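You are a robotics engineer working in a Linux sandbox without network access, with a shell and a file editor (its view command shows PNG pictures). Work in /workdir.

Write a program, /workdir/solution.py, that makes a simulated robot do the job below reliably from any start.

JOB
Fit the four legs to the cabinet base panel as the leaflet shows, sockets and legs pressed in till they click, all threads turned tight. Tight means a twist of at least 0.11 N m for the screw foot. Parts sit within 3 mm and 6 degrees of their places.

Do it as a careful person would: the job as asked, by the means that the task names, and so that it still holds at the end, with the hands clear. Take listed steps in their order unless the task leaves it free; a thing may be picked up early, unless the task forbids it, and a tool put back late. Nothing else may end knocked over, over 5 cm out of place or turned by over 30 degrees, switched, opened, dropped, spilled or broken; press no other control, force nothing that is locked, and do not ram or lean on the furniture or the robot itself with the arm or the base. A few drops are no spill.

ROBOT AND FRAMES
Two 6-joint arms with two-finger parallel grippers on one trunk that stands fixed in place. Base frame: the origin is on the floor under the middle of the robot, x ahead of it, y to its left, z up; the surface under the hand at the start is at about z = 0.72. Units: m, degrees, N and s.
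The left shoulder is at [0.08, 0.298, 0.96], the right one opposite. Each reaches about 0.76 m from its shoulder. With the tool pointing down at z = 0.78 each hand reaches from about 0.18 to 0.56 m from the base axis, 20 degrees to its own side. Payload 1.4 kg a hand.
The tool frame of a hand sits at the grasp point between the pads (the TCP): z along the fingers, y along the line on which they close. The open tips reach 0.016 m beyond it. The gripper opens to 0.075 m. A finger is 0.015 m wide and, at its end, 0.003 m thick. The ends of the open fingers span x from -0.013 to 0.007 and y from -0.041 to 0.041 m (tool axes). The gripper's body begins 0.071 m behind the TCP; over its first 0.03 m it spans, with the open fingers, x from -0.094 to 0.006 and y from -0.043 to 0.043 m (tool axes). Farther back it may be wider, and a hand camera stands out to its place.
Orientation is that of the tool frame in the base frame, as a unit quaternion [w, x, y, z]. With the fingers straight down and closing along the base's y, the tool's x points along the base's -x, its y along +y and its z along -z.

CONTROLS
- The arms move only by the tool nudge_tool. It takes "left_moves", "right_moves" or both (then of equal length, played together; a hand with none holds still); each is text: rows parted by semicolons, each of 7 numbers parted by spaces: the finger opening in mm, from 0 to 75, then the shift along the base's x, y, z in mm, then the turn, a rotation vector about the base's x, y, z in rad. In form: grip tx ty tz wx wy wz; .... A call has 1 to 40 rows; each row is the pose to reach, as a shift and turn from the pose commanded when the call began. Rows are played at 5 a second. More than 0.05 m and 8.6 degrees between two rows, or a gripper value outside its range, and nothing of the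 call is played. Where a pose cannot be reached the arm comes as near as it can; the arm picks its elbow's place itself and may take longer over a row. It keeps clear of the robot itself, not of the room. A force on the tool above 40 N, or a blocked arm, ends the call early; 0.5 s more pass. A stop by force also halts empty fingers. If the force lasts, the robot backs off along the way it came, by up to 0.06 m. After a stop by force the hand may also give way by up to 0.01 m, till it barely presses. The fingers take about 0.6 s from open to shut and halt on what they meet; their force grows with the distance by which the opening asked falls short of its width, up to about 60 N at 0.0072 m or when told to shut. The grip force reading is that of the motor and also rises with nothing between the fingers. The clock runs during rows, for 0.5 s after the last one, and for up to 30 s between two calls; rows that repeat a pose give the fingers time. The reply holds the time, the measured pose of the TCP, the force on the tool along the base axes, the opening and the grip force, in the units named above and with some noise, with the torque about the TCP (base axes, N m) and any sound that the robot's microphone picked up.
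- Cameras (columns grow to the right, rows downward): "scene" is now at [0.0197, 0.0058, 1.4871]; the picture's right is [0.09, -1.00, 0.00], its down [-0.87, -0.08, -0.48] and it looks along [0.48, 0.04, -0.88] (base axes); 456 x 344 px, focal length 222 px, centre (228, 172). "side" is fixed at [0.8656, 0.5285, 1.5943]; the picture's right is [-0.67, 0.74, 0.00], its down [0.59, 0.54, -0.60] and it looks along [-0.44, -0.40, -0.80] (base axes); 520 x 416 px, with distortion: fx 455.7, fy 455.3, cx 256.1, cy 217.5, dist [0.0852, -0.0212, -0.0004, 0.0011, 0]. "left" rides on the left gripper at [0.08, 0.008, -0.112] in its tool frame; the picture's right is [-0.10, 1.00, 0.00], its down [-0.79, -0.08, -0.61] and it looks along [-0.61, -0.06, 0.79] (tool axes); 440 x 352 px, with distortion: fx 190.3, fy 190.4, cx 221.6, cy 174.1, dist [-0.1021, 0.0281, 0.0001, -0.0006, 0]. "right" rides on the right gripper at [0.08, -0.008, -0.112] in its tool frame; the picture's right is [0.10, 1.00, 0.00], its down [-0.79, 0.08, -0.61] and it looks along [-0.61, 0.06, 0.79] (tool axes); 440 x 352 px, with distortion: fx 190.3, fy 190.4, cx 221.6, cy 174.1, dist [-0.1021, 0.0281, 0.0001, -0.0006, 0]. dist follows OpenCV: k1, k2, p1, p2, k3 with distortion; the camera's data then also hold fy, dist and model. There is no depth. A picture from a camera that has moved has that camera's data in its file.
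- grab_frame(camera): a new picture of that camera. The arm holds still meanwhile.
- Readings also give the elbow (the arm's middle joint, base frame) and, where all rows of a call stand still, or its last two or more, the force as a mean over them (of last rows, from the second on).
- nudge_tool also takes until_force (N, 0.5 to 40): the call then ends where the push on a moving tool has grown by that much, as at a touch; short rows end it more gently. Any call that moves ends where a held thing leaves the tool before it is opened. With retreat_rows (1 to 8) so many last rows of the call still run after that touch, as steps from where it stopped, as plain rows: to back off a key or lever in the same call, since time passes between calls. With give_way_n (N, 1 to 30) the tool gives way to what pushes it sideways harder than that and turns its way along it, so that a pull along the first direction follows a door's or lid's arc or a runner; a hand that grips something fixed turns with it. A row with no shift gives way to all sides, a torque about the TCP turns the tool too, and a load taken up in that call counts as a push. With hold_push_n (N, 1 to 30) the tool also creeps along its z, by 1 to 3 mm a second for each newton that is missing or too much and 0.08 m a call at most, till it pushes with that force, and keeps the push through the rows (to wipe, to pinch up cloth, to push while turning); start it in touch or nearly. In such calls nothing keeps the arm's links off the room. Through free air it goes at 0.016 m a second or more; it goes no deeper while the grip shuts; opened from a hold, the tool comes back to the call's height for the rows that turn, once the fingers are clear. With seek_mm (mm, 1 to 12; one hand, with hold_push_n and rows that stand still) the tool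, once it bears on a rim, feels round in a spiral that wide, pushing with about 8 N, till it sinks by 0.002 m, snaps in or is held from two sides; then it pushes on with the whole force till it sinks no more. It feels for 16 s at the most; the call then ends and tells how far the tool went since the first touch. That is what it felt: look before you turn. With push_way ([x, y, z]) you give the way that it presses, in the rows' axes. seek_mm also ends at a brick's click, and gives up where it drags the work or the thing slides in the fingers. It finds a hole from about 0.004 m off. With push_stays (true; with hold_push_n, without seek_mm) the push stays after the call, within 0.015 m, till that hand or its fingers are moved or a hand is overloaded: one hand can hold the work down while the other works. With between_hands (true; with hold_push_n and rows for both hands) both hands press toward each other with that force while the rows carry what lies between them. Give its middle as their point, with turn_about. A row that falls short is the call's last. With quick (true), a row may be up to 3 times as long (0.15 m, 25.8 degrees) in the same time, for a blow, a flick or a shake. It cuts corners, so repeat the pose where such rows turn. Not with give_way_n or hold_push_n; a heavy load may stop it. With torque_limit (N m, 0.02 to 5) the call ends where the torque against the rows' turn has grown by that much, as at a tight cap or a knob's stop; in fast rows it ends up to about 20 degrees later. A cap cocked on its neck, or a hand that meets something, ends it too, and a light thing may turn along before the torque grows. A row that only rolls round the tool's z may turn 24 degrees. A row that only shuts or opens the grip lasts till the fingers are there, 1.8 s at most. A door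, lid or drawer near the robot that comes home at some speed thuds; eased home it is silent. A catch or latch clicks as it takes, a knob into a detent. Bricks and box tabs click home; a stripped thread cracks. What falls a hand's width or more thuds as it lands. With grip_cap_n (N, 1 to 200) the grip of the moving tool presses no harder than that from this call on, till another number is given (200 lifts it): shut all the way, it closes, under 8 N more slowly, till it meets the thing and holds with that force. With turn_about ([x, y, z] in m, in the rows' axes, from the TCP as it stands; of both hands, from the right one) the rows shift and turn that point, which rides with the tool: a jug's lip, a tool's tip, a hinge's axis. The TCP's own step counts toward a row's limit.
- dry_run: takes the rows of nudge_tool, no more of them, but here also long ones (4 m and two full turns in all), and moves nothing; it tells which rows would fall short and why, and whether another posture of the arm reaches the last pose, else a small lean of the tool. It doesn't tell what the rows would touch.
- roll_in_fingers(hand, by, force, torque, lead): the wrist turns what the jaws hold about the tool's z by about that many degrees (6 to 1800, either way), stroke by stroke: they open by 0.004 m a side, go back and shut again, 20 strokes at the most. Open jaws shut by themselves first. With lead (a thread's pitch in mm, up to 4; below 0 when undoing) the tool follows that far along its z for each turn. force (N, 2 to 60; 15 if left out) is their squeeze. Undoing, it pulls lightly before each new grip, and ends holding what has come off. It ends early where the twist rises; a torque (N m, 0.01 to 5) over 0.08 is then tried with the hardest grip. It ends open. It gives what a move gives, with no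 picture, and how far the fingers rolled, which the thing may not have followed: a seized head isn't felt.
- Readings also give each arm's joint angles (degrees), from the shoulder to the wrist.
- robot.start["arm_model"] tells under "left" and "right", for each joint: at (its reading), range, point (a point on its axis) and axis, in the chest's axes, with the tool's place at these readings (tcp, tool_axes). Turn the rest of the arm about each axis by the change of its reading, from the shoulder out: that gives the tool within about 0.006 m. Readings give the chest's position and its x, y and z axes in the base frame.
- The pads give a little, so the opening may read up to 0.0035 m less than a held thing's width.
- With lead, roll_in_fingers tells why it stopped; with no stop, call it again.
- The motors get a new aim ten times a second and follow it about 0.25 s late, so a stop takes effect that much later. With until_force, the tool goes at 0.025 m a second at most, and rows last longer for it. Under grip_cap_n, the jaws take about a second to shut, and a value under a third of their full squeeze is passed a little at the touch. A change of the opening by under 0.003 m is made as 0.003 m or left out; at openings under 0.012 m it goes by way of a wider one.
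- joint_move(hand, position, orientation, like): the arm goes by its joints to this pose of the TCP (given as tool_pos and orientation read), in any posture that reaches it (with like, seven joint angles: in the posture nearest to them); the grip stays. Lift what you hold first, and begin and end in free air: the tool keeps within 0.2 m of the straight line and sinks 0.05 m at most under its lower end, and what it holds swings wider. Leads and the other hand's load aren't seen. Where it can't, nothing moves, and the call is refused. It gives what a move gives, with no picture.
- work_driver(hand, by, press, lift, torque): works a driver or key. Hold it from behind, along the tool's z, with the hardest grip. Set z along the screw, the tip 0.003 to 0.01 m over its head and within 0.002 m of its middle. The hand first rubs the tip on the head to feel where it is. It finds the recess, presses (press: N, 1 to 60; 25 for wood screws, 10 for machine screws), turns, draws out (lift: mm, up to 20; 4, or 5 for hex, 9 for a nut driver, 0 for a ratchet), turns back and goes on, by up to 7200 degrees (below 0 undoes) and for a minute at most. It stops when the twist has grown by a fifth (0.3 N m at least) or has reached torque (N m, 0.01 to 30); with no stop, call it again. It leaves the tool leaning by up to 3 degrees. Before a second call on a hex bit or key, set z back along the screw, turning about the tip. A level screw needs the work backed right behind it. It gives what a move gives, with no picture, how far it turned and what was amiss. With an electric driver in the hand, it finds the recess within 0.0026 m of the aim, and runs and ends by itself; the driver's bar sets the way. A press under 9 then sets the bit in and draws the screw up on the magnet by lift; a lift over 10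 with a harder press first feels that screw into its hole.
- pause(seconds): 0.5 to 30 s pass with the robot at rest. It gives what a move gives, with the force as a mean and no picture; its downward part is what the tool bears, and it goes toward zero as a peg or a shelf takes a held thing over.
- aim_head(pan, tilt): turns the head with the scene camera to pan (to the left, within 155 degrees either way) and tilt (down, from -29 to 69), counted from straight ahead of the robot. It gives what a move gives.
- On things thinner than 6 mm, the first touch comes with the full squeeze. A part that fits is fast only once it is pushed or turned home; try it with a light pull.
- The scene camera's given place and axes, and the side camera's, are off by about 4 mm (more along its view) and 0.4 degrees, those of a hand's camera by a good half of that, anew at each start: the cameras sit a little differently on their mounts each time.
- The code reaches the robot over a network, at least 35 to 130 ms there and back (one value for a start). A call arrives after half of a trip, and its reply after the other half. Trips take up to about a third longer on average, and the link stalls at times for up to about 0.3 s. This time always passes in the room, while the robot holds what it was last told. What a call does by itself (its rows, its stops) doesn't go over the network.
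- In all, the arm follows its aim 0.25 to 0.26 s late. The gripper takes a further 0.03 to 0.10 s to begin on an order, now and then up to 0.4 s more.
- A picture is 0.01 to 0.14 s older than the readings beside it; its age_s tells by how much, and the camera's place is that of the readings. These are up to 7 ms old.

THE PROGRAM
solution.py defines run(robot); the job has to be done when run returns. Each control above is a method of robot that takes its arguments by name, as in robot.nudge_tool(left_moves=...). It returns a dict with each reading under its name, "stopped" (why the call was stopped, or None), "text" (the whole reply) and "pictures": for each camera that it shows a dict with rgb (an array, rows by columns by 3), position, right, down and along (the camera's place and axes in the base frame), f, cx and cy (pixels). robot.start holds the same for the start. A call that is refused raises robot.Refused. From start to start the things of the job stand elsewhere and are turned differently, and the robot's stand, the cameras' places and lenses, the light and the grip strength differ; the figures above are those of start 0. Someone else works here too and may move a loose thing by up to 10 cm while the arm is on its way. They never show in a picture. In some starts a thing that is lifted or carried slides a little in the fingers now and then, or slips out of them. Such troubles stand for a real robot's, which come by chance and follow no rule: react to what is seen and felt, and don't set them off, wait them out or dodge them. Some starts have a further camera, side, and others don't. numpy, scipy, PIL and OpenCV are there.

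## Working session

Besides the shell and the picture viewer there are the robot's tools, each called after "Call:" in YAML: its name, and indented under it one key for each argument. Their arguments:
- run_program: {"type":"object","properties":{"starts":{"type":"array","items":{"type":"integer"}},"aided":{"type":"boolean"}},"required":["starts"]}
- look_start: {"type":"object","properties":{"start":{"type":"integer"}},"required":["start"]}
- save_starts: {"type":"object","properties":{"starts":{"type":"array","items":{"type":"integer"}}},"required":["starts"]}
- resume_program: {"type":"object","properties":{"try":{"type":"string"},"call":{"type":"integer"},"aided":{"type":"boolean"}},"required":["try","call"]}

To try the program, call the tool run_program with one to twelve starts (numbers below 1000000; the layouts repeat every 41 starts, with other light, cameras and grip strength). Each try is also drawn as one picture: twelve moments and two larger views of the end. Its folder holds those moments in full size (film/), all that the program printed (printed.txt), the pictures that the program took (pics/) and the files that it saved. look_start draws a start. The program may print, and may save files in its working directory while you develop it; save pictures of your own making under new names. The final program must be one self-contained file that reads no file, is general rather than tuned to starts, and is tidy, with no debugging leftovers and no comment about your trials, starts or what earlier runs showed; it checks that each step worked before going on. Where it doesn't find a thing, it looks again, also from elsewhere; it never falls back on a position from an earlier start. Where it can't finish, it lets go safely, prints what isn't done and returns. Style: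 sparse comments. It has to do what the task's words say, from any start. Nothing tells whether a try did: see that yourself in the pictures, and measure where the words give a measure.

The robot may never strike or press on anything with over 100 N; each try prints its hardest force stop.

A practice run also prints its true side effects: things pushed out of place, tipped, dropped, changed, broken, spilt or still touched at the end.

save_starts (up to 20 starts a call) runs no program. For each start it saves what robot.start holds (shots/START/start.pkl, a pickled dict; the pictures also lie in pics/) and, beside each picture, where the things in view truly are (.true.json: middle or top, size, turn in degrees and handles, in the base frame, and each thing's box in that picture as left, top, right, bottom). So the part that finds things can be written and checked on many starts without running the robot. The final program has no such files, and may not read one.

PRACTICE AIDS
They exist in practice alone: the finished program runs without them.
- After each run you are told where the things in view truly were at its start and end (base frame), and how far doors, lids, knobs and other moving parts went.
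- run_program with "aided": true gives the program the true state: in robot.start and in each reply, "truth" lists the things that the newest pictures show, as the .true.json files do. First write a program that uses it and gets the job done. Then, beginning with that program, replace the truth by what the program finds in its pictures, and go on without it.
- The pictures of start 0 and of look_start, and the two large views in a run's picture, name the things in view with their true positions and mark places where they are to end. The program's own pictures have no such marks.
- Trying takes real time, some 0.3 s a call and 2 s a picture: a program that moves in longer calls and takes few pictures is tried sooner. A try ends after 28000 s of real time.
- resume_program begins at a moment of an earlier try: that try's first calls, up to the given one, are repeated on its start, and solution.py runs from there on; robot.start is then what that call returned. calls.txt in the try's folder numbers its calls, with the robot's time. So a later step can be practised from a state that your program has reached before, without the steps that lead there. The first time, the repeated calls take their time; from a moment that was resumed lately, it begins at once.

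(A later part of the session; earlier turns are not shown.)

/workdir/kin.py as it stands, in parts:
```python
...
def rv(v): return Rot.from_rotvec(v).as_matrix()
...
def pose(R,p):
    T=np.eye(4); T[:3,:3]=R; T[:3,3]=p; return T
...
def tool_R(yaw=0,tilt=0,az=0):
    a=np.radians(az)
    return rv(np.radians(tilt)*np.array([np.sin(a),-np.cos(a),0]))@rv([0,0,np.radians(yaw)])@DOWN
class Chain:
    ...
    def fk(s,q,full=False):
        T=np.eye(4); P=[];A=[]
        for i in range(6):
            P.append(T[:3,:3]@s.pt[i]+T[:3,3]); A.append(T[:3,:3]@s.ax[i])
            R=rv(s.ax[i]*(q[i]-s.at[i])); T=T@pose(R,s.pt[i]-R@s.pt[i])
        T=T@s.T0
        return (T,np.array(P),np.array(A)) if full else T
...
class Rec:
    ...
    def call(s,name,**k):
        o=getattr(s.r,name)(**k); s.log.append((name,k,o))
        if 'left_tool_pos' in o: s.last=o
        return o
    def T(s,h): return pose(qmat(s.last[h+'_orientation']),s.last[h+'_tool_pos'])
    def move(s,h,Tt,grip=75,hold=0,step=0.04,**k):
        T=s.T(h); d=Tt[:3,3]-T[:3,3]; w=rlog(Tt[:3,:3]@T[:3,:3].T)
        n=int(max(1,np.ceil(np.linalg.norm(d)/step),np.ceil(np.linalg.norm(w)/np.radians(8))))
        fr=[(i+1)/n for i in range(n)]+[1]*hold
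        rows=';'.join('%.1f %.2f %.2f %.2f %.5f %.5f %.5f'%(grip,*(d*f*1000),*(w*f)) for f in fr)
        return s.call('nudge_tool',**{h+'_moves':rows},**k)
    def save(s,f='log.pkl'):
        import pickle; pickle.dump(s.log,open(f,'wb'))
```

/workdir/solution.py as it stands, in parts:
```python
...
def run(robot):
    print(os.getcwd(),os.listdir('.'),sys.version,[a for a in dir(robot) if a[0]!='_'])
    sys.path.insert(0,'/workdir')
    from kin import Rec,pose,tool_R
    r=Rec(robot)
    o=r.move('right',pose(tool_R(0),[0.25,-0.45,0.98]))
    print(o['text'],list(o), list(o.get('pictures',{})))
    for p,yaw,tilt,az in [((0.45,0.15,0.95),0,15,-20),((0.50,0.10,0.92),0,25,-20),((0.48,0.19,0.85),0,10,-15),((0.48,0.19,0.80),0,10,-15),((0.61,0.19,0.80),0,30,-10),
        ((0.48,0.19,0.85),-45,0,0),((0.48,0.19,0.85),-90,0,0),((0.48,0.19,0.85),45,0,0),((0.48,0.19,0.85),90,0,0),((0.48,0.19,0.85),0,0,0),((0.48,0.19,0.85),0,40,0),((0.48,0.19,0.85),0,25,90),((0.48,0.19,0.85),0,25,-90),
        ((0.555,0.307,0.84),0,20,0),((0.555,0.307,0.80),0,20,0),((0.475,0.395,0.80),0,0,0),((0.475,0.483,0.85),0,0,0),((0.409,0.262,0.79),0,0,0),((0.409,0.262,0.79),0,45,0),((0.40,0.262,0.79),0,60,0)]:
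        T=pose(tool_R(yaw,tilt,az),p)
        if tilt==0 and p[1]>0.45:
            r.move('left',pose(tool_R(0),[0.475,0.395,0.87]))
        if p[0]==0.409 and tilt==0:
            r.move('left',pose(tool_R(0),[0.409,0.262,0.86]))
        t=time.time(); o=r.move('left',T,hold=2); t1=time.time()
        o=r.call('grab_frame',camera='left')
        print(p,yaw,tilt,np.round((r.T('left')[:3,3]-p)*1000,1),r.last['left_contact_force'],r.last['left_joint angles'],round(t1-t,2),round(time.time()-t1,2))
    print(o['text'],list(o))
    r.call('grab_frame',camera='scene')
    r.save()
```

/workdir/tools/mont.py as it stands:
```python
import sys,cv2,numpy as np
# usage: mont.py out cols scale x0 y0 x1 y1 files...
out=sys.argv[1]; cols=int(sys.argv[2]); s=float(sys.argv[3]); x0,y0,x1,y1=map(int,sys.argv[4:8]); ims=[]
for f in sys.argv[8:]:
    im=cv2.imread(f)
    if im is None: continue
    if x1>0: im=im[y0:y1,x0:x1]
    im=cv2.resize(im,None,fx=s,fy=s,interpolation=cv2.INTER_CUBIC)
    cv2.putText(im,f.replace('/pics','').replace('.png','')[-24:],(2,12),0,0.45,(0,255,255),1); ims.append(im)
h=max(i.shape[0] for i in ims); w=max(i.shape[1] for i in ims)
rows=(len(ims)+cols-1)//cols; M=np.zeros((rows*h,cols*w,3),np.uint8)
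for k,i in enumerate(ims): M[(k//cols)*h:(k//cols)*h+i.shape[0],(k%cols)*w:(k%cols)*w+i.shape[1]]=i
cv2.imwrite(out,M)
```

View /workdir/v/a.png

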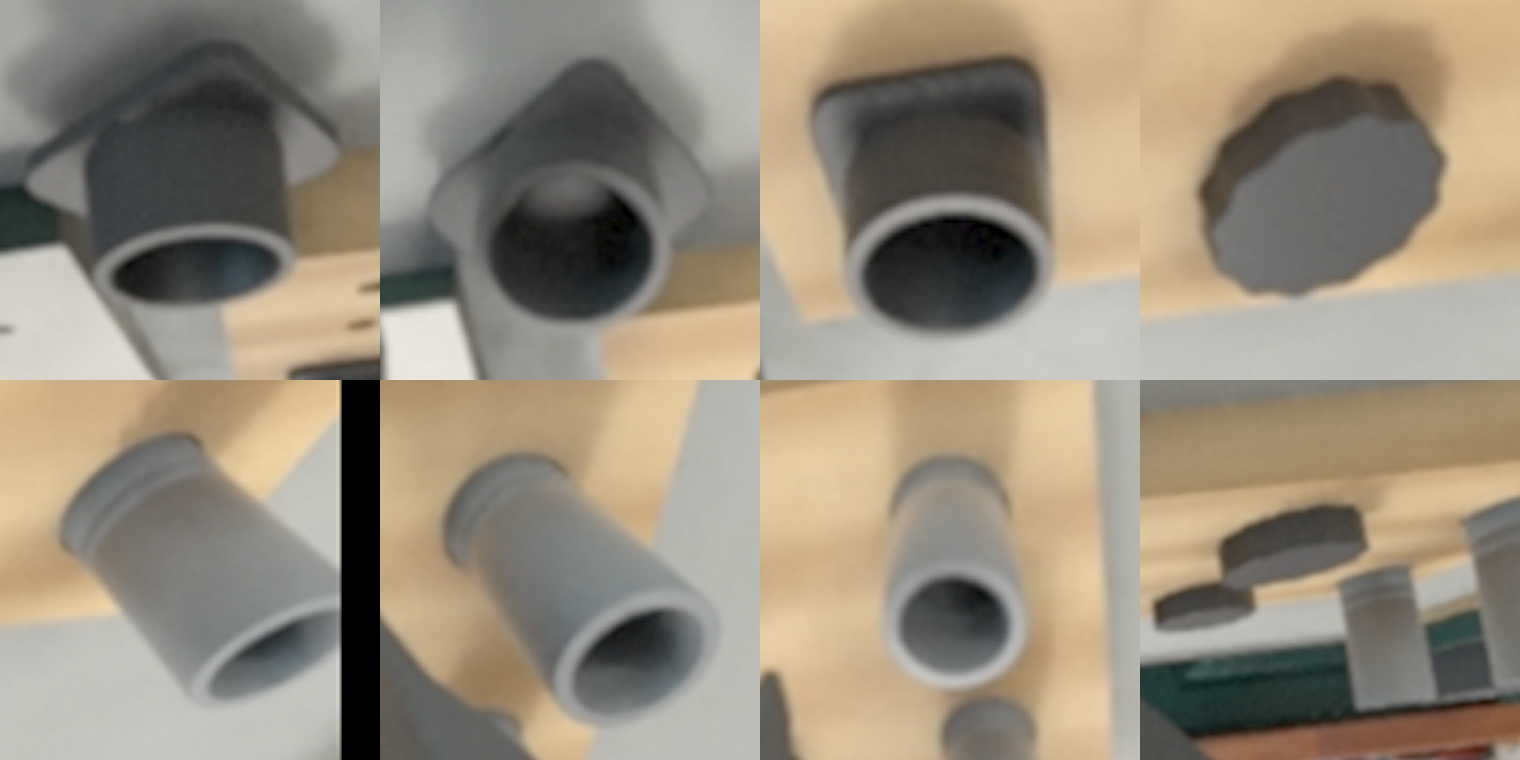

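```bash
cd /workdir; cat > tools/geo1.py <<'E'
import pickle,json,glob,sys,numpy as np,cv2
sys.path.insert(0,'/workdir')
from kin import *
from scipy.ndimage import map_coordinates
def proj(p,P):
    R=np.array([p['right'],p['down'],p['along']]); c=(np.asarray(P)-p['position'])@R.T
    x=c[...,0]/c[...,2]; y=c[...,1]/c[...,2]
    if 'dist' in p:
        k1,k2,p1,p2,k3=p['dist']; r2=x*x+y*y; f=1+k1*r2+k2*r2*r2
        x,y=x*f+2*p1*x*y+p2*(r2+2*x*x),y*f+p1*(r2+2*y*y)+2*p2*x*y
    return np.stack([p['f']*x+p['cx'],p.get('fy',p['f'])*y+p['cy']],-1)
def truth(s):
    things={}
    for f in glob.glob(f'/workdir/shots/{s}/pics/*.true.json'):
        for t in json.load(open(f))['things']: things[(t['name'],tuple(t['centre']))]=t
    return list(things.values())
def ortho(p,c,yaw,z,hw,hh,res):
    u,v=np.meshgrid(np.arange(-hw,hw+1e-9,res),np.arange(hh,-hh-1e-9,-res))
    R=rv([0,0,np.radians(yaw)]); P=np.stack([u,v,0*u],-1)@R.T+[c[0],c[1],z]
    q=proj(p,P).astype(np.float32)
    return cv2.remap(p['rgb'],q[...,0],q[...,1],cv2.INTER_CUBIC)
if __name__=='__main__':
    ims=[]
    for s in (0,9,13,2):
        st=pickle.load(open(f'/workdir/shots/{s}/start.pkl','rb')); T=truth(s); row=[]
        t=[t for t in T if 'panel' in t['name']][0]
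        row.append(ortho(st['pictures']['side'],t['centre'],t['yaw'],0.738,.2,.15,.001))
        for t in T:
            if 'parts board' in t['name']: row.append(ortho(st['pictures']['side'],t['centre'],t['yaw'],0.747,.1,.15,.001))
        while len(row)<3: row.append(row[-1]*0)
        ims.append(np.hstack(row))
    cv2.imwrite('/workdir/v/a.png',np.vstack([np.hstack(ims[:2]),np.hstack(ims[2:])])[...,::-1])
    for s in range(40):
        st=pickle.load(open(f'/workdir/shots/{s}/start.pkl','rb'))
        if s<12: print(s,[(c,p['rgb'].shape,p['f'],p['cx'],p['cy'],np.round(p.get('dist',[0])[:2],3).tolist()) for c,p in st['pictures'].items() if c in('scene','left')],st['pictures']['scene']['position'],st['pictures']['side']['position'])
E
python3 tools/geo1.py
```

```text
Traceback (most recent call last):
  File "/workdir/tools/geo1.py", line 32, in <module>
    cv2.imwrite('/workdir/v/a.png',np.vstack([np.hstack(ims[:2]),np.hstack(ims[2:])])[...,::-1])
                                   ~~~~~~~~~^^^^^^^^^^^^^^^^^^^^^^^^^^^^^^^^^^^^^^^^^
ValueError: all the input array dimensions except for the concatenation axis must match exactly, but along dimension 1, the array at index 0 has size 2006 and the array at index 1 has size 1606
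```

View /workdir/v/a.png

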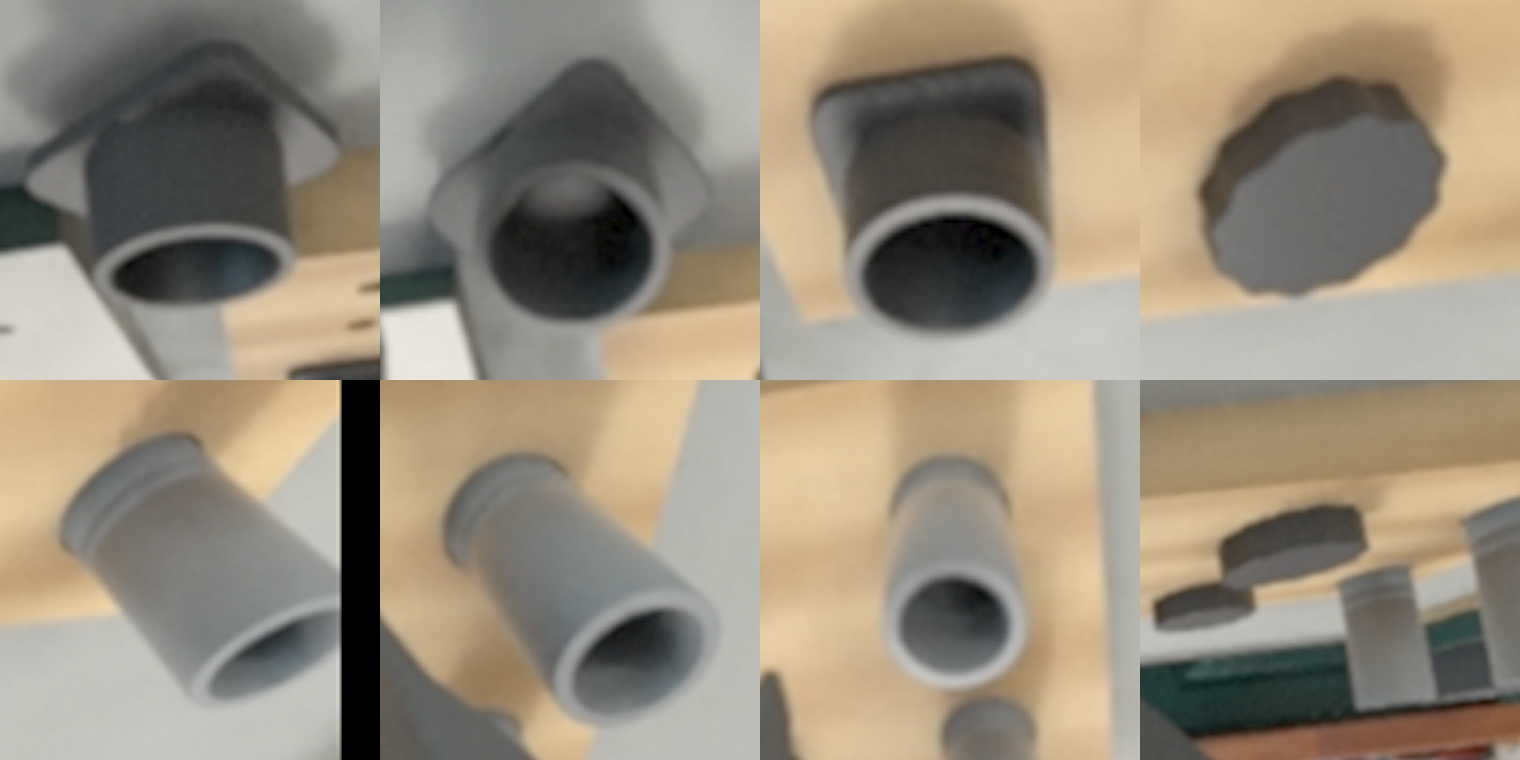

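```bash
cd /workdir; sed -i 's/ims.append(np.hstack(row))/ims.append(np.hstack(row[:3])); print(s,[t["name"] for t in T if "board" in t["name"]])/' tools/geo1.py; python3 tools/geo1.py && echo ok
```

```text
0 ['pine parts board', 'brown parts board']
9 []
13 ['pine parts board', 'brown parts board']
2 ['brown parts board', 'pine parts board']Traceback (most recent call last):
  File "/workdir/tools/geo1.py", line 32, in <module>
    cv2.imwrite('/workdir/v/a.png',np.vstack([np.hstack(ims[:2]),np.hstack(ims[2:])])[...,::-1])
                                   ~~~~~~~~~^^^^^^^^^^^^^^^^^^^^^^^^^^^^^^^^^^^^^^^^^
    return _nx.concatenate(arrs, 0, dtype=dtype, casting=casting)
           ~~~~~~~~~~~~~~~^^^^^^^^^^^^^^^^^^^^^^^^^^^^^^^^^^^^^^^
ValueError: all the input array dimensions except for the concatenation axis must match exactly, but along dimension 1, the array at index 0 has size 2006 and the array at index 1 has size 1606
```

```bash
cd /workdir; sed -i 's/for s in (0,9,13,2)/for s in (0,16,13,2)/' tools/geo1.py; python3 tools/geo1.py && echo ok
```

```text
0 ['pine parts board', 'brown parts board']
16 ['brown parts board', 'pine parts board']
13 ['pine parts board', 'brown parts board']
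2 ['brown parts board', 'pine parts board']
0 [('scene', (344, 456, 3), 221.5, 228.0, 172.0, [0]), ('left', (352, 440, 3), 190.3, 221.6, 174.1, [-0.102, 0.028])] [0.0197 0.0058 1.4871] [0.8656 0.5285 1.5943]
1 [('scene', (344, 456, 3), 185.8, 228.0, 172.0, [0]), ('left', (352, 440, 3), 190.3, 221.6, 174.1, [-0.102, 0.028])] [ 0.0228 -0.0031  1.4901] [0.071  0.691  1.9213]
2 [('scene', (344, 456, 3), 173.0, 228.0, 172.0, [0]), ('left', (352, 440, 3), 190.3, 221.6, 174.1, [-0.102, 0.028])] [0.0173 0.0043 1.4848] [ 1.0145 -0.1082  1.6713]
3 [('scene', (344, 456, 3), 208.3, 228.0, 172.0, [0]), ('left', (352, 440, 3), 190.3, 221.6, 174.1, [-0.102, 0.028])] [ 0.0181 -0.0081  1.4859] [-0.1582  0.8189  2.2835]
4 [('scene', (344, 456, 3), 188.5, 228.0, 172.0, [0]), ('left', (352, 440, 3), 190.3, 221.6, 174.1, [-0.102, 0.028])] [ 0.0203 -0.0032  1.4875] [0.9801 0.429  1.4633]
5 [('scene', (344, 456, 3), 184.2, 228.0, 172.0, [0]), ('left', (352, 440, 3), 190.3, 221.6, 174.1, [-0.102, 0.028])] [ 2.0400e-02 -2.0000e-04  1.4876e+00] [0.8813 0.6215 1.4338]
6 [('scene', (344, 456, 3), 204.6, 228.0, 172.0, [0]), ('left', (352, 440, 3), 190.3, 221.6, 174.1, [-0.102, 0.028])] [ 0.0154 -0.0084  1.4836] [ 0.9366 -0.6969  1.3758]
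7 [('scene', (344, 456, 3), 180.7, 228.0, 172.0, [0]), ('left', (352, 440, 3), 190.3, 221.6, 174.1, [-0.102, 0.028])] [ 0.0187 -0.0116  1.487 ] [0.9317 0.2458 1.6688]
8 [('scene', (344, 456, 3), 207.4, 228.0, 172.0, [0]), ('left', (352, 440, 3), 190.3, 221.6, 174.1, [-0.102, 0.028])] [ 0.0196 -0.0051  1.4869] [ 0.8943 -0.7284  1.4685]
9 [('scene', (344, 456, 3), 188.2, 228.0, 172.0, [0]), ('left', (352, 440, 3), 190.3, 221.6, 174.1, [-0.102, 0.028])] [ 1.4800e-02 -6.0000e-04  1.4825e+00] [1.227  0.3288 1.4821]
10 [('scene', (344, 456, 3), 232.7, 228.0, 172.0, [0]), ('left', (352, 440, 3), 190.3, 221.6, 174.1, [-0.102, 0.028])] [ 0.0195 -0.0055  1.487 ] [1.162  0.205  1.4552]
11 [('scene', (344, 456, 3), 206.8, 228.0, 172.0, [0]), ('left', (352, 440, 3), 190.3, 221.6, 174.1, [-0.102, 0.028])] [ 0.02   -0.0076  1.4876] [ 0.8266 -0.835   1.401 ]
ok
```

View /workdir/v/a.png

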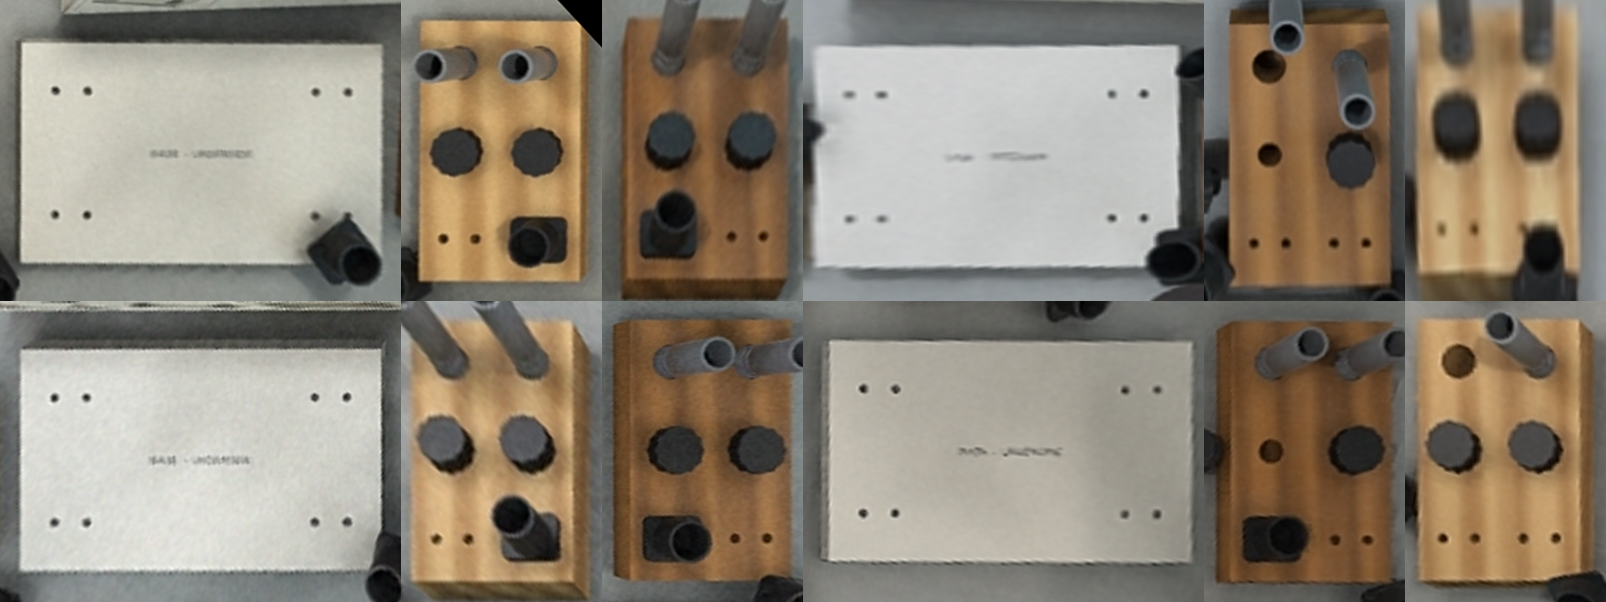

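```bash
cd /workdir; cat > tools/pnp1.py <<'E'
import pickle,sys,numpy as np,cv2
sys.path.insert(0,'/workdir'); sys.path.insert(0,'/workdir/tools')
from kin import *
from geo1 import proj
def samp(img,q):
    sh=q.shape[:-1]; q=q.reshape(-1,q.shape[-2],2).astype(np.float32)
    return cv2.remap(img,q[...,0],q[...,1],cv2.INTER_CUBIC,borderMode=cv2.BORDER_REPLICATE).reshape(sh+img.shape[2:])
def rect(a,b,step=0.006):
    P=[];N=[]
    for s in(-1,1):
        for x in np.arange(-a+step,a-step/2,step): P.append([x,s*b,0]);N.append([0,s,0])
        for y in np.arange(-b+step,b-step/2,step): P.append([s*a,y,0]);N.append([s,0,0])
    return np.array(P),np.array(N,float)
def holes(C,r,n=10):
    a=np.arange(n)*2*np.pi/n; u=np.stack([np.cos(a),np.sin(a),0*a],1)
    return np.vstack([np.r_[c,0]+r*u for c in C]),np.vstack([-u for c in C])
PH=[(sx*(.130+d),sy*.062) for sx in(-1,1) for sy in(-1,1) for d in(-.016,.016)]
BH=[(sx*(.04+d),-.088) for sx in(-1,1) for d in(-.016,.016)]
def model(truth):
    out=[]
    for t in truth:
        R=rv([0,0,np.radians(t['yaw'])]); c=np.array(t['centre'][:2]+[t['foot_top_z'][1]])
        if 'panel' in t['name']: L=[(rect(.18,.11),0),(holes(PH,.004),1)]
        elif 'parts board' in t['name']: L=[(rect(.08,.13),2),(holes(BH,.0045),3)]
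        else: continue
        for (P,N),k in L: out.append((P@R.T+c,N@R.T,np.full(len(P),k)))
    return [np.concatenate(x) for x in zip(*out)]
def moved(pic,x,tcp):
    R=rv(x[3:]); p=dict(pic); p['position']=R@(pic['position']-tcp)+tcp+x[:3]
    for k in('right','down','along'): p[k]=R@pic[k]
    return p
def fit(pic,tcp,M,x=np.zeros(6),widths=(25,15,8,4,2.5,2.5)):
    img=pic['rgb'].astype(np.float32); g=img.mean(2)
    white=img.min(2)-0.5*(img.max(2)-img.min(2)); wood=(img[...,0]-img[...,2])+0.4*g
    P,N,K=M; x=x.copy()
    mask=np.ones(g.shape,np.uint8); cv2.fillPoly(mask,[np.array([[90,235],[170,140],[182,150],[182,230],[262,228],[260,138],[275,138],[360,230],[330,352],[130,352]])],0)
    for w in widths:
        p=moved(pic,x,tcp); c=(P-p['position'])@np.array([p['right'],p['down'],p['along']]).T
        Tn=np.cross([0,0,1.],N); q=proj(p,P); t=proj(p,P+1e-3*Tn)-q; n=np.stack([t[:,1],-t[:,0]],1); n/=np.linalg.norm(n,axis=1)[:,None]
        n*=np.sign(((proj(p,P+1e-3*N)-q)*n).sum(1))[:,None]
        ok=(c[:,2]>.03)&(np.hypot(c[:,0],c[:,1])<1.7*c[:,2])&(q[:,0]>3)&(q[:,0]<436)&(q[:,1]>3)&(q[:,1]<348)
        ok[ok]=mask[q[ok,1].astype(int),q[ok,0].astype(int)]>0
        if w>5: ok&=(K%2==0)
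        s=np.arange(-w-1,w+1.01,.25); Q=q[ok,None]+n[ok,None]*s[None,:,None]
        k=K[ok]; prof=np.where((k<2)[:,None],samp(white,Q),np.where((k==2)[:,None],samp(wood,Q),samp(g,Q)))
        d=(prof[:,:-6]-prof[:,6:]); s2=s[3:-3]
        j=np.argmax(d*(1-.3*(s2/w)**2),1); j=np.clip(j,1,len(s2)-2); i=np.arange(len(j))
        a,b,cc=d[i,j-1],d[i,j],d[i,j+1]; off=s2[j]+.25*np.clip(.5*(a-cc)/np.minimum(a-2*b+cc,-1e-6),-1,1)
        good=b>8; tgt=(q[ok]+n[ok]*off[:,None])[good]; nn=n[ok][good]; PP=P[ok][good]
        for it in range(8):
            f=lambda x:((proj(moved(pic,x,tcp),PP)-tgt)*nn).sum(1)
            r=f(x); J=np.stack([(f(x+1e-5*e)-r)/1e-5 for e in np.eye(6)],1)
            W=1/(1+(r/max(.3,w/(3+it)))**2)**(2 if w<5 else 1)
            H=J.T@(J*W[:,None])/.5**2+np.diag(1/np.array([.02]*3+[.1]*3)**2)
            x=x-np.linalg.solve(H,J.T@(W*r)/.25+x/np.array([.02]*3+[.1]*3)**2)
    return x,r,k[good],np.sqrt(np.diag(np.linalg.inv(H))),proj(moved(pic,x,tcp),PP)
if __name__=='__main__':
    log=pickle.load(open(sys.argv[1],'rb')); M=model(log[0][2]['truth'] if isinstance(log[0][2]['truth'],list) else log[0][2]['truth']['things']); last=None; out=[]; ims=[]
    xs={'left':np.zeros(6),'right':np.zeros(6)}
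    for name,k,o in log:
        if 'left_tool_pos' in o: last=o
        if name=='grab_frame' and k['camera'] in('left','right'):
            h=k['camera']; pic=o['pictures'][h]; tcp=np.array(last[h+'_tool_pos'])
            c=[fit(pic,tcp,M,x0) for x0 in(np.zeros(6),xs[h])]
            x,r,kk,sd,q=max(c,key=lambda c:(np.abs(c[1])<.5).sum()); xs[h]=x
            print(h[0],np.round(last[h+'_joint angles']).astype(int)[[0,1,3,4,5,6]],np.round(x[:3]*1e3,1),np.round(np.degrees(x[3:]),2),len(r),round((np.abs(r)<.5).mean(),2),[round(float(np.median(r[kk==j])),2) for j in range(4) if (kk==j).any()],np.round(sd[:3].max()*1e3,1))
            out.append((h,last,x,sd,(np.abs(r)<.5).mean(),pic))
    pickle.dump(out,open(sys.argv[1].replace('log','pnp'),'wb'))
E
python3 tools/pnp1.py runs/004_start0/log.pkl
```

```text
l [19 28 76 61 90 19] [-1.3 -1.9  7. ] [ 1.69 -3.31 -1.56] 454 0.87 [-0.09, -0.21, -0.08, -0.13] 0.4
l [23 34 75 46 91 22] [-3.  -1.4  7.3] [ 1.78 -3.38 -0.86] 303 0.86 [-0.06, -0.25, -0.16, -0.06] 0.4
l [13 40 79 51 90 14] [-1.   0.2  6. ] [ 1.94 -3.13 -1.53] 357 0.81 [-0.11, -0.17, -0.2, -0.12] 0.3
l [13 44 84 42 90 14] [-1.3  1.   5. ] [ 1.95 -3.45 -1.53] 286 0.9 [-0.04, -0.12, -0.2, 0.09] 0.2
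l [11 56 65 29 90 10] [-5.1 -1.7  7.3] [ 2.52 -2.87 -0.75] 114 1.0 [-0.03, -0.13, -0.02] 0.5
l [ 17  50  62  67  90 -28] [ 2.1 -2.4  4.6] [ 1.22 -3.4  -2.01] 212 0.86 [-0.03, -0.22, -0.16, 0.03] 0.4
l [ 20  43  75  62  90 -70] [ 4.  -5.2  6.2] [ 0.92 -3.18 -1.97] 186 0.86 [-0.06, -0.32, -0.53] 0.8
l [10 47 68 65 90 54] [-3.8 -1.4  2.5] [ 2.01 -3.04 -2.43] 207 0.81 [-0.01, -0.23, -0.35, -0.24] 0.5
l [ 9 39 82 59 90 99] [-4.3 -3.4  4.3] [ 1.95 -2.62 -2.32] 174 0.84 [-0.03, -0.4, -0.12, -0.31] 0.5
l [13 51 60 68 90 14] [-0.6  0.8  3.8] [ 1.63 -3.1  -1.97] 350 0.85 [-0.07, -0.19, -0.12, -0.18] 0.3
l [ 18  20 119   3 101  14] [-6.1 -0.4 10.2] [ 2.07 -3.19 -0.15] 262 0.91 [-0.06, -0.03, -0.25, 0.14] 0.3
l [ 21  64  40  86 114  23] [-0.7 -3.8  4.5] [ 0.91 -2.73 -2.21] 286 0.9 [-0.05, -0.31, -0.07, -0.22] 0.3
l [ 5 49 69 60 65  6] [-2.   3.1 -0.7] [ 2.23 -3.73 -1.69] 401 0.85 [-0.15, -0.14, -0.08, 0.28] 0.3
l [-1 46 72 42 89 -1] [-4.1  1.2  6.6] [ 2.63 -2.69 -1.49] 185 0.91 [-0.1, -0.05, -0.14, 0.43] 0.3
l [-1 49 76 35 89 -1] [-3.7  0.7  6.8] [ 2.6  -2.75 -1.53] 164 0.85 [-0.04, -0.12, -0.14, 0.63] 0.3
l [-12  52  70  57  90 -11] [3.8 7.8 2.6] [ 1.14 -1.26 -3.66] 209 0.55 [0.07, -0.16, 0.04, -0.86] 0.3
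l [-22  57  49  73  90 -22] [-3.8  5.7  3.7] [ 2.73 -1.88 -2.28] 229 0.9 [-0.11, -0.1, -0.07, -0.04] 0.4
l [ 6 38 99 43 90  6] [-0.1  1.9  4.1] [ 1.89 -3.18 -1.91] 192 0.92 [-0.06, 0.24, -0.06] 0.5
l [  8  16 149 -30  96   6] [-4.6  1.2 10.9] [ 2.36 -3.1   0.14] 299 0.81 [-0.05, 0.29, -0.07, 0.27] 0.5
l [ 10  25 163 -67  99   5] [-5.6  0.3 11.6] [ 2.14 -3.03  0.8 ] 313 0.62 [-0.04, 0.38, -0.05, 0.57] 1.1
```

```bash
cd /workdir; cat > tools/err1.py <<'E'
import pickle,sys,numpy as np
sys.path.insert(0,'/workdir')
from kin import *
np.set_printoptions(linewidth=200,suppress=True,precision=2)
def feats(ch,last,h,opt):
    q=np.radians(last[h+'_joint angles'])[[0,1,3,4,5,6]]; T,P,A=ch.fk(q,True); tcp=T[:3,3]; R=T[:3,:3]
    J=np.vstack([np.cross(A,tcp-P).T,A.T]); F=[J]; pr=[.05]*6
    cam=R@np.array([.08,0,-.112])
    M=np.zeros((6,6)); M[:3,:3]=R; M[3:,3:]=R; M[:3,3:]=np.cross(R.T,-cam).T; F.append(M); pr+=[.002]*3+[.004]*3
    if 'g' in opt:
        ms=[(1.3,(P[1]+P[2])/2,2),(1.0,(P[2]+P[3])/2,3),(.5,P[4],4),(.4,P[5],5),(.8,tcp+R@np.array([-.03,0,-.1]),6)]
        tau=np.array([sum(m*9.8*np.cross(c-P[i],[0,0,-1])@A[i] for m,c,k in ms if i<k) for i in range(6)])
        F.append(J*tau); pr+=[.01]*6
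    if 'l' in opt:
        for i in (1,2,3,4):
            F.append(np.r_[(P[i+1]-P[i])/np.linalg.norm(P[i+1]-P[i]),0,0,0][:,None]); pr.append(.002)
    if 'b' in opt:
        M=np.zeros((6,6)); M[:3,:3]=np.eye(3); M[3:,3:]=np.eye(3); M[:3,3:]=np.cross(np.eye(3),tcp-P[0]).T; F.append(M); pr+=[.003]*3+[.01]*3
    if 's' in opt: F.append(J*(q-ch.at)); pr+=[.02]*6
    return np.hstack(F),np.array(pr),T
if __name__=='__main__':
  for run in sys.argv[1:]:
    st=pickle.load(open(run+'/log.pkl','rb'))[0][2]; D=pickle.load(open(run+'/pnp.pkl','rb'))
    for h in('left','right'):
      ch=Chain(st['arm_model'][h],np.array(st['chest position'])); d=[x for x in D if x[0]==h and x[4]>.7]
      if not d: continue
      for opt in('','g','gl','gb','gs','glbs'):
        FF=[feats(ch,x[1],h,opt) for x in d]; w=np.array([1/.0007]*3+[1/.003]*3)
        A=np.vstack([f[0]*w[:,None] for f in FF]); y=np.concatenate([x[2]*w for x in d]); pr=FF[0][1]
        th=np.linalg.solve(A.T@A+np.diag(1/pr**2),A.T@y); r=((y-A@th).reshape(-1,6)/w)*np.array([1e3]*3+[57.3]*3)
        print(h,opt,len(d),'rms',np.sqrt((r**2).mean(0)),'off',np.degrees(th[:6]),'cam',th[6:9]*1e3,np.degrees(th[12:18]) if 'g' in opt else '')
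      print('fk-read',np.abs(np.array([f[2][:3,3]-x[1][h+'_tool_pos'] for f,x in zip(FF,d)])).max(0)*1e3)
E
python3 tools/err1.py runs/004_start0
```

```text
left  18 rms [2.51 1.91 1.99 0.23 0.2  0.21] off [ 1.07 -1.82  2.66 -3.05  2.06 -1.11] cam [ 3.42  1.36 -3.09] 
left g 18 rms [2.08 1.94 0.95 0.24 0.21 0.21] off [ 1.06 -4.43  3.2  -3.03  2.01 -1.12] cam [ 3.26  1.27 -0.89] [ 0.    0.19 -0.06  0.34  1.28  0.23]
left gl 18 rms [1.4  1.83 0.65 0.23 0.17 0.21] off [ 1.11 -2.54  2.01 -2.59  2.04 -1.07] cam [ 1.76  1.6  -4.73] [ 0.    0.15 -0.22  0.39  0.59  0.11]
left gb 18 rms [0.49 0.72 0.46 0.08 0.11 0.18] off [ 0.37 -0.14 -0.38 -2.49  2.14 -1.77] cam [ 1.03  1.99 -3.59] [0.   0.04 0.06 0.26 0.58 0.05]
left gs 18 rms [1.45 1.03 0.91 0.23 0.2  0.32] off [ 1.03 -2.22  4.18 -3.67  2.03 -1.08] cam [ 2.52  1.42 -2.19] [ 0.   -0.03 -0.19  0.42  0.31  0.3 ]
left glbs 18 rms [0.4  0.73 0.38 0.07 0.1  0.16] off [ 0.38  0.54 -0.91 -2.54  2.14 -1.76] cam [ 0.97  2.03 -2.07] [ 0.   -0.02  0.14  0.25  0.19  0.06]
fk-read [0.54 0.48 0.52]
```

```bash
cd /workdir; cat > solution.py <<'E'
import os,sys,time
import numpy as np
def run(robot):
    sys.path.insert(0,'/workdir')
    from kin import Rec,pose,tool_R,rv
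    r=Rec(robot)
    r.move('right',pose(tool_R(-70),[0.11,-0.48,1.0]))
    r.move('left',pose(tool_R(70),[0.11,0.48,1.0]))
    print(r.last['left_joint angles'],r.last['right_joint angles'])
    r.call('aim_head',pan=0,tilt=60); r.call('grab_frame',camera='scene')
    r.call('aim_head',pan=70,tilt=45); r.call('grab_frame',camera='scene')
    r.call('aim_head',pan=-70,tilt=45); r.call('grab_frame',camera='scene')
    r.call('aim_head',pan=0,tilt=60)
    r.move('right',pose(tool_R(0),[0.3,-0.3,0.95]))
    r.move('right',pose(tool_R(0,0,0),[0.33,-0.15,0.78]))
    for g in (75,50,30,0,75):
        o=r.move('right',r.T('right'),grip=g,hold=4); r.call('grab_frame',camera='right'); print(g,o['right_gripper_width'],o['right_grasp_force'])
    for d in [(0.5,0,0)]*4+[(-0.5,0,0)]*5+[(0,.5,0)]*4+[(0,-.5,0)]*4+[(0,0,.5)]*4+[(0,0,-.5)]*4:
        p0=r.T('right')[:3,3]
        o=r.call('nudge_tool',right_moves='75 %g %g %g 0 0 0'%d)
        print(d,np.round((r.T('right')[:3,3]-p0)*1e3,1),o['right_contact_force'],o['time_s'])
    r.move('right',pose(tool_R(0),[0.33,-0.10,0.92]))
    r.move('left',pose(tool_R(0),[0.3,0.3,1.0]))
    r.move('left',pose(tool_R(-90,52,-90),[0.33,0.06,0.96]))
    for yaw in (0,45,90,-45,-90):
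        r.move('right',pose(tool_R(yaw),[0.33,-0.10,0.92]),hold=2); r.call('grab_frame',camera='left')
    r.save()
E
```

```text
(no output)
```

Call:
run_program:
  starts: [13]
  aided: true

```text
start 13: the program ran to its end; ended at 68 s after 59 calls; force stops 0; side effects: none; picture: runs/005_start13/film.png
truly, at the start (base frame, m): cabinet base panel middle [0.49, 0.0, 0.729], turned -90.0 degrees; leg socket middle [0.329, 0.213, 0.739], turned 160.0 degrees; leg socket middle [0.505, 0.257, 0.756], turned 0.0 degrees; leg socket middle [0.505, -0.257, 0.756], turned -180.0 degrees; leg socket middle [0.391, -0.194, 0.752], turned -10.0 degrees; cabinet leg middle [0.425, 0.433, 0.767], turned 0.0 degrees; cabinet leg middle [0.505, 0.433, 0.767], turned 0.0 degrees; cabinet leg middle [0.505, -0.433, 0.767], turned -180.0 degrees; cabinet leg middle [0.425, -0.433, 0.767], turned -180.0 degrees; screw foot middle [0.425, 0.345, 0.744], turned 0.0 degrees; screw foot middle [0.505, 0.345, 0.744], turned 0.0 degrees; screw foot middle [0.505, -0.345, 0.744], turned -180.0 degrees; screw foot middle [0.425, -0.345, 0.744], turned -180.0 degrees; pine parts board middle [0.465, 0.345, 0.733], turned 0.0 degrees; brown parts board middle [0.465, -0.345, 0.733], turned -180.0 degrees; cabinet leaflet middle [0.729, -0.008, 0.853], turned -90.0 degrees
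truly, at the end (base frame, m): cabinet base panel middle [0.49, 0.0, 0.729], turned -90.0 degrees; leg socket middle [0.329, 0.213, 0.739], turned 160.0 degrees; leg socket middle [0.505, 0.257, 0.756], turned 0.0 degrees; leg socket middle [0.505, -0.257, 0.756], turned -180.0 degrees; leg socket middle [0.391, -0.194, 0.752], turned -10.0 degrees; cabinet leg middle [0.425, 0.433, 0.767], turned 0.0 degrees; cabinet leg middle [0.505, 0.433, 0.767], turned 0.0 degrees; cabinet leg middle [0.505, -0.433, 0.767], turned -180.0 degrees; cabinet leg middle [0.425, -0.433, 0.767], turned -180.0 degrees; screw foot middle [0.425, 0.345, 0.744], turned 0.0 degrees; screw foot middle [0.505, 0.345, 0.744], turned 0.0 degrees; screw foot middle [0.505, -0.345, 0.744], turned -180.0 degrees; screw foot middle [0.425, -0.345, 0.744], turned -180.0 degrees; brown parts board middle [0.465, -0.345, 0.733], turned -180.0 degrees; pine parts board middle [0.465, 0.345, 0.733], turned 0.0 degrees; cabinet leaflet middle [0.729, -0.008, 0.853], turned -90.0 degrees
[-73.7, -9.7, 0.0, 108.8, 80.6, 90.1, -3.6] [-73.8, -8.6, 0.0, 108.3, 80.1, 90.0, -3.7]
75 0.0751 0.0
50 0.05 0.0
30 0.0301 0.1
0 0.0 38.6
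75 0.0751 0.1
(0.5, 0, 0) [0. 0. 0.] [-0.4, 0.2, 0.0] 28.4
(0.5, 0, 0) [1.  0.2 0.1] [-2.0, -0.2, 1.3] 29.2
(0.5, 0, 0) [0.  0.1 0. ] [-2.0, -0.9, 0.7] 30.0
(0.5, 0, 0) [1. 1. 0.] [-0.4, 0.1, 0.6] 30.8
(-0.5, 0, 0) [-0.4 -0.1 -0.5] [0.2, 0.0, 1.4] 31.6
(-0.5, 0, 0) [-1.1 -0.2 -0.1] [1.9, 0.4, 0.5] 32.5
(-0.5, 0, 0) [0. 0. 0.] [0.5, 0.0, -0.7] 33.3
(-0.5, 0, 0) [ 0.  -0.1  0. ] [1.0, 0.0, 0.5] 34.1
(-0.5, 0, 0) [-1.8 -0.3 -0.5] [-2.5, -2.5, 0.2] 34.9
(0, 0.5, 0) [0.1 1.  0.6] [0.1, -1.1, -0.6] 35.7
(0, 0.5, 0) [ 0.1  0.1 -0.1] [-0.7, -0.9, -0.9] 36.5
(0, 0.5, 0) [0.1 0.5 0. ] [-0.8, -0.5, -1.1] 37.3
(0, 0.5, 0) [ 0.   0.5 -0.1] [-0.5, -2.1, 0.4] 38.1
(0, -0.5, 0) [-0.1 -0.3  0.3] [0.4, -0.3, -1.0] 38.9
(0, -0.5, 0) [0. 0. 0.] [-0.4, -0.6, -1.5] 39.7
(0, -0.5, 0) [0. 0. 0.] [0.3, -0.3, -1.4] 40.5
(0, -0.5, 0) [-0.1 -1.1 -0.4] [1.7, 0.9, -0.6] 41.4
(0, 0, 0.5) [0.1 0.  0.3] [1.7, 0.8, -2.7] 42.2
(0, 0, 0.5) [0. 0. 0.] [2.2, 1.5, -1.2] 43.0
(0, 0, 0.5) [-0.1  0.   0.1] [2.0, 1.4, -1.5] 43.9
(0, 0, 0.5) [-0.1  0.2  1.2] [0.4, 0.6, -1.9] 44.7
(0, 0, -0.5) [0.  0.  0.1] [0.7, -0.4, -1.3] 45.5
(0, 0, -0.5) [ 0.   0.  -0.2] [0.9, 0.1, -0.7] 46.3
(0, 0, -0.5) [0. 0. 0.] [-0.2, 0.3, 0.0] 47.1
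(0, 0, -0.5) [ 0.3  0.1 -0.7] [0.0, -0.7, 0.5] 47.9
```

```bash
cd /workdir; P=runs/005_start13/pics; ls $P/*.png | xargs -n1 basename | tr '\n' ' '; python3 tools/mont.py v/a.png 4 0.9 0 0 0 0 $(ls $P/*_scene.png | tail -3) $(ls $P/*_right.png | tail -5 | head -4) $(ls $P/*_left.png | tail -5)
```

```text
000_left.png 000_right.png 000_scene.png 000_side.png 005_scene.png 007_scene.png 009_scene.png 015_right.png 017_right.png 020_right.png 022_right.png 024_right.png 059_left.png 062_left.png 064_left.png 067_left.png 069_left.png 
```

View /workdir/v/a.png

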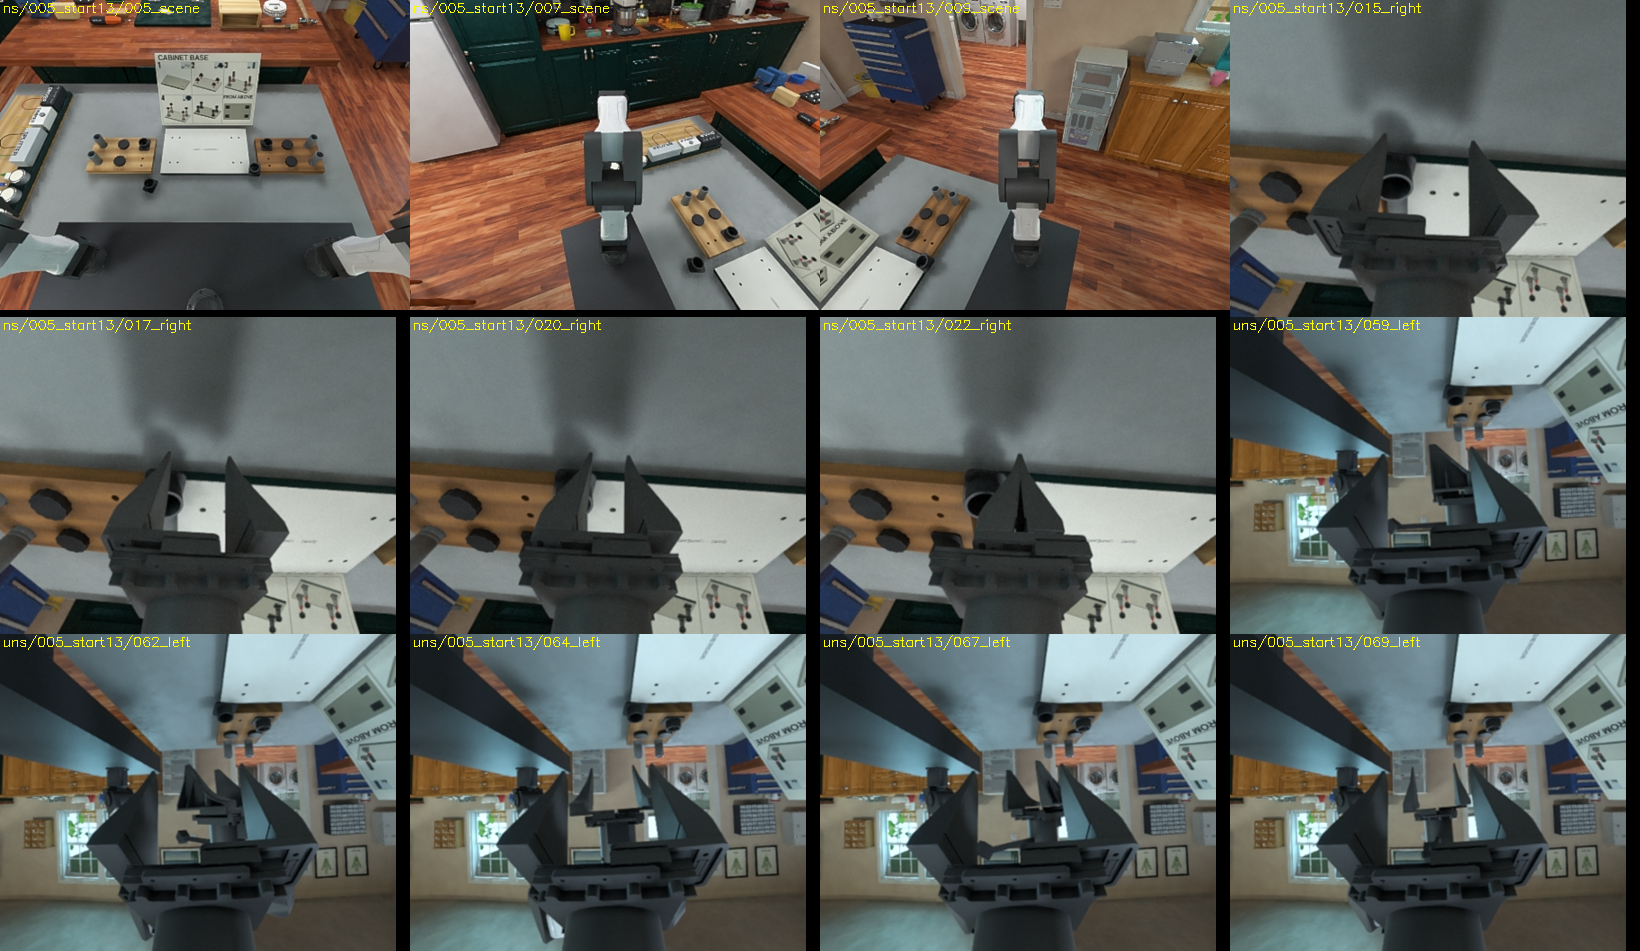

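```bash
cd /workdir; cat > tools/grid.py <<'E'
import sys,cv2,numpy as np
def grid(im,x0,y0,x1,y1,s,g=1,step=20):
    o=cv2.warpAffine(im,np.array([[s,0,-x0*s],[0,s,-y0*s]],float),(int((x1-x0)*s),int((y1-y0)*s)),flags=cv2.INTER_CUBIC)
    o=(255*(o/255.)**g).astype(np.uint8)
    if step:
      for x in range(-(-x0//step)*step,x1,step):
        for y in range(-(-y0//step)*step,y1,step): cv2.circle(o,(int((x-x0)*s),int((y-y0)*s)),1,(0,255,255),-1)
        cv2.putText(o,str(x),(int((x-x0)*s)-10,10),0,.35,(0,255,255))
      for y in range(-(-y0//step)*step,y1,step): cv2.putText(o,str(y),(0,int((y-y0)*s)+4),0,.35,(0,255,255))
    return o
E
python3 - <<'E'
import sys; sys.path.insert(0,'/workdir/tools')
from grid import *
P='/workdir/runs/005_start13/pics/'
a=grid(cv2.imread(P+'015_right.png'),80,130,360,320,3.2,.55); b=grid(cv2.imread(P+'020_right.png'),110,130,320,320,3.2,.55)
c=np.hstack([grid(cv2.imread(P+f),170,130,270,240,3.9,.6,0) for f in('059_left.png','062_left.png','064_left.png','069_left.png')])
t=np.hstack([a,b]); c=cv2.copyMakeBorder(c,0,0,0,t.shape[1]-c.shape[1],0)
cv2.imwrite('/workdir/v/a.png',np.vstack([t,c]))
E
```

```text
(no output)
```

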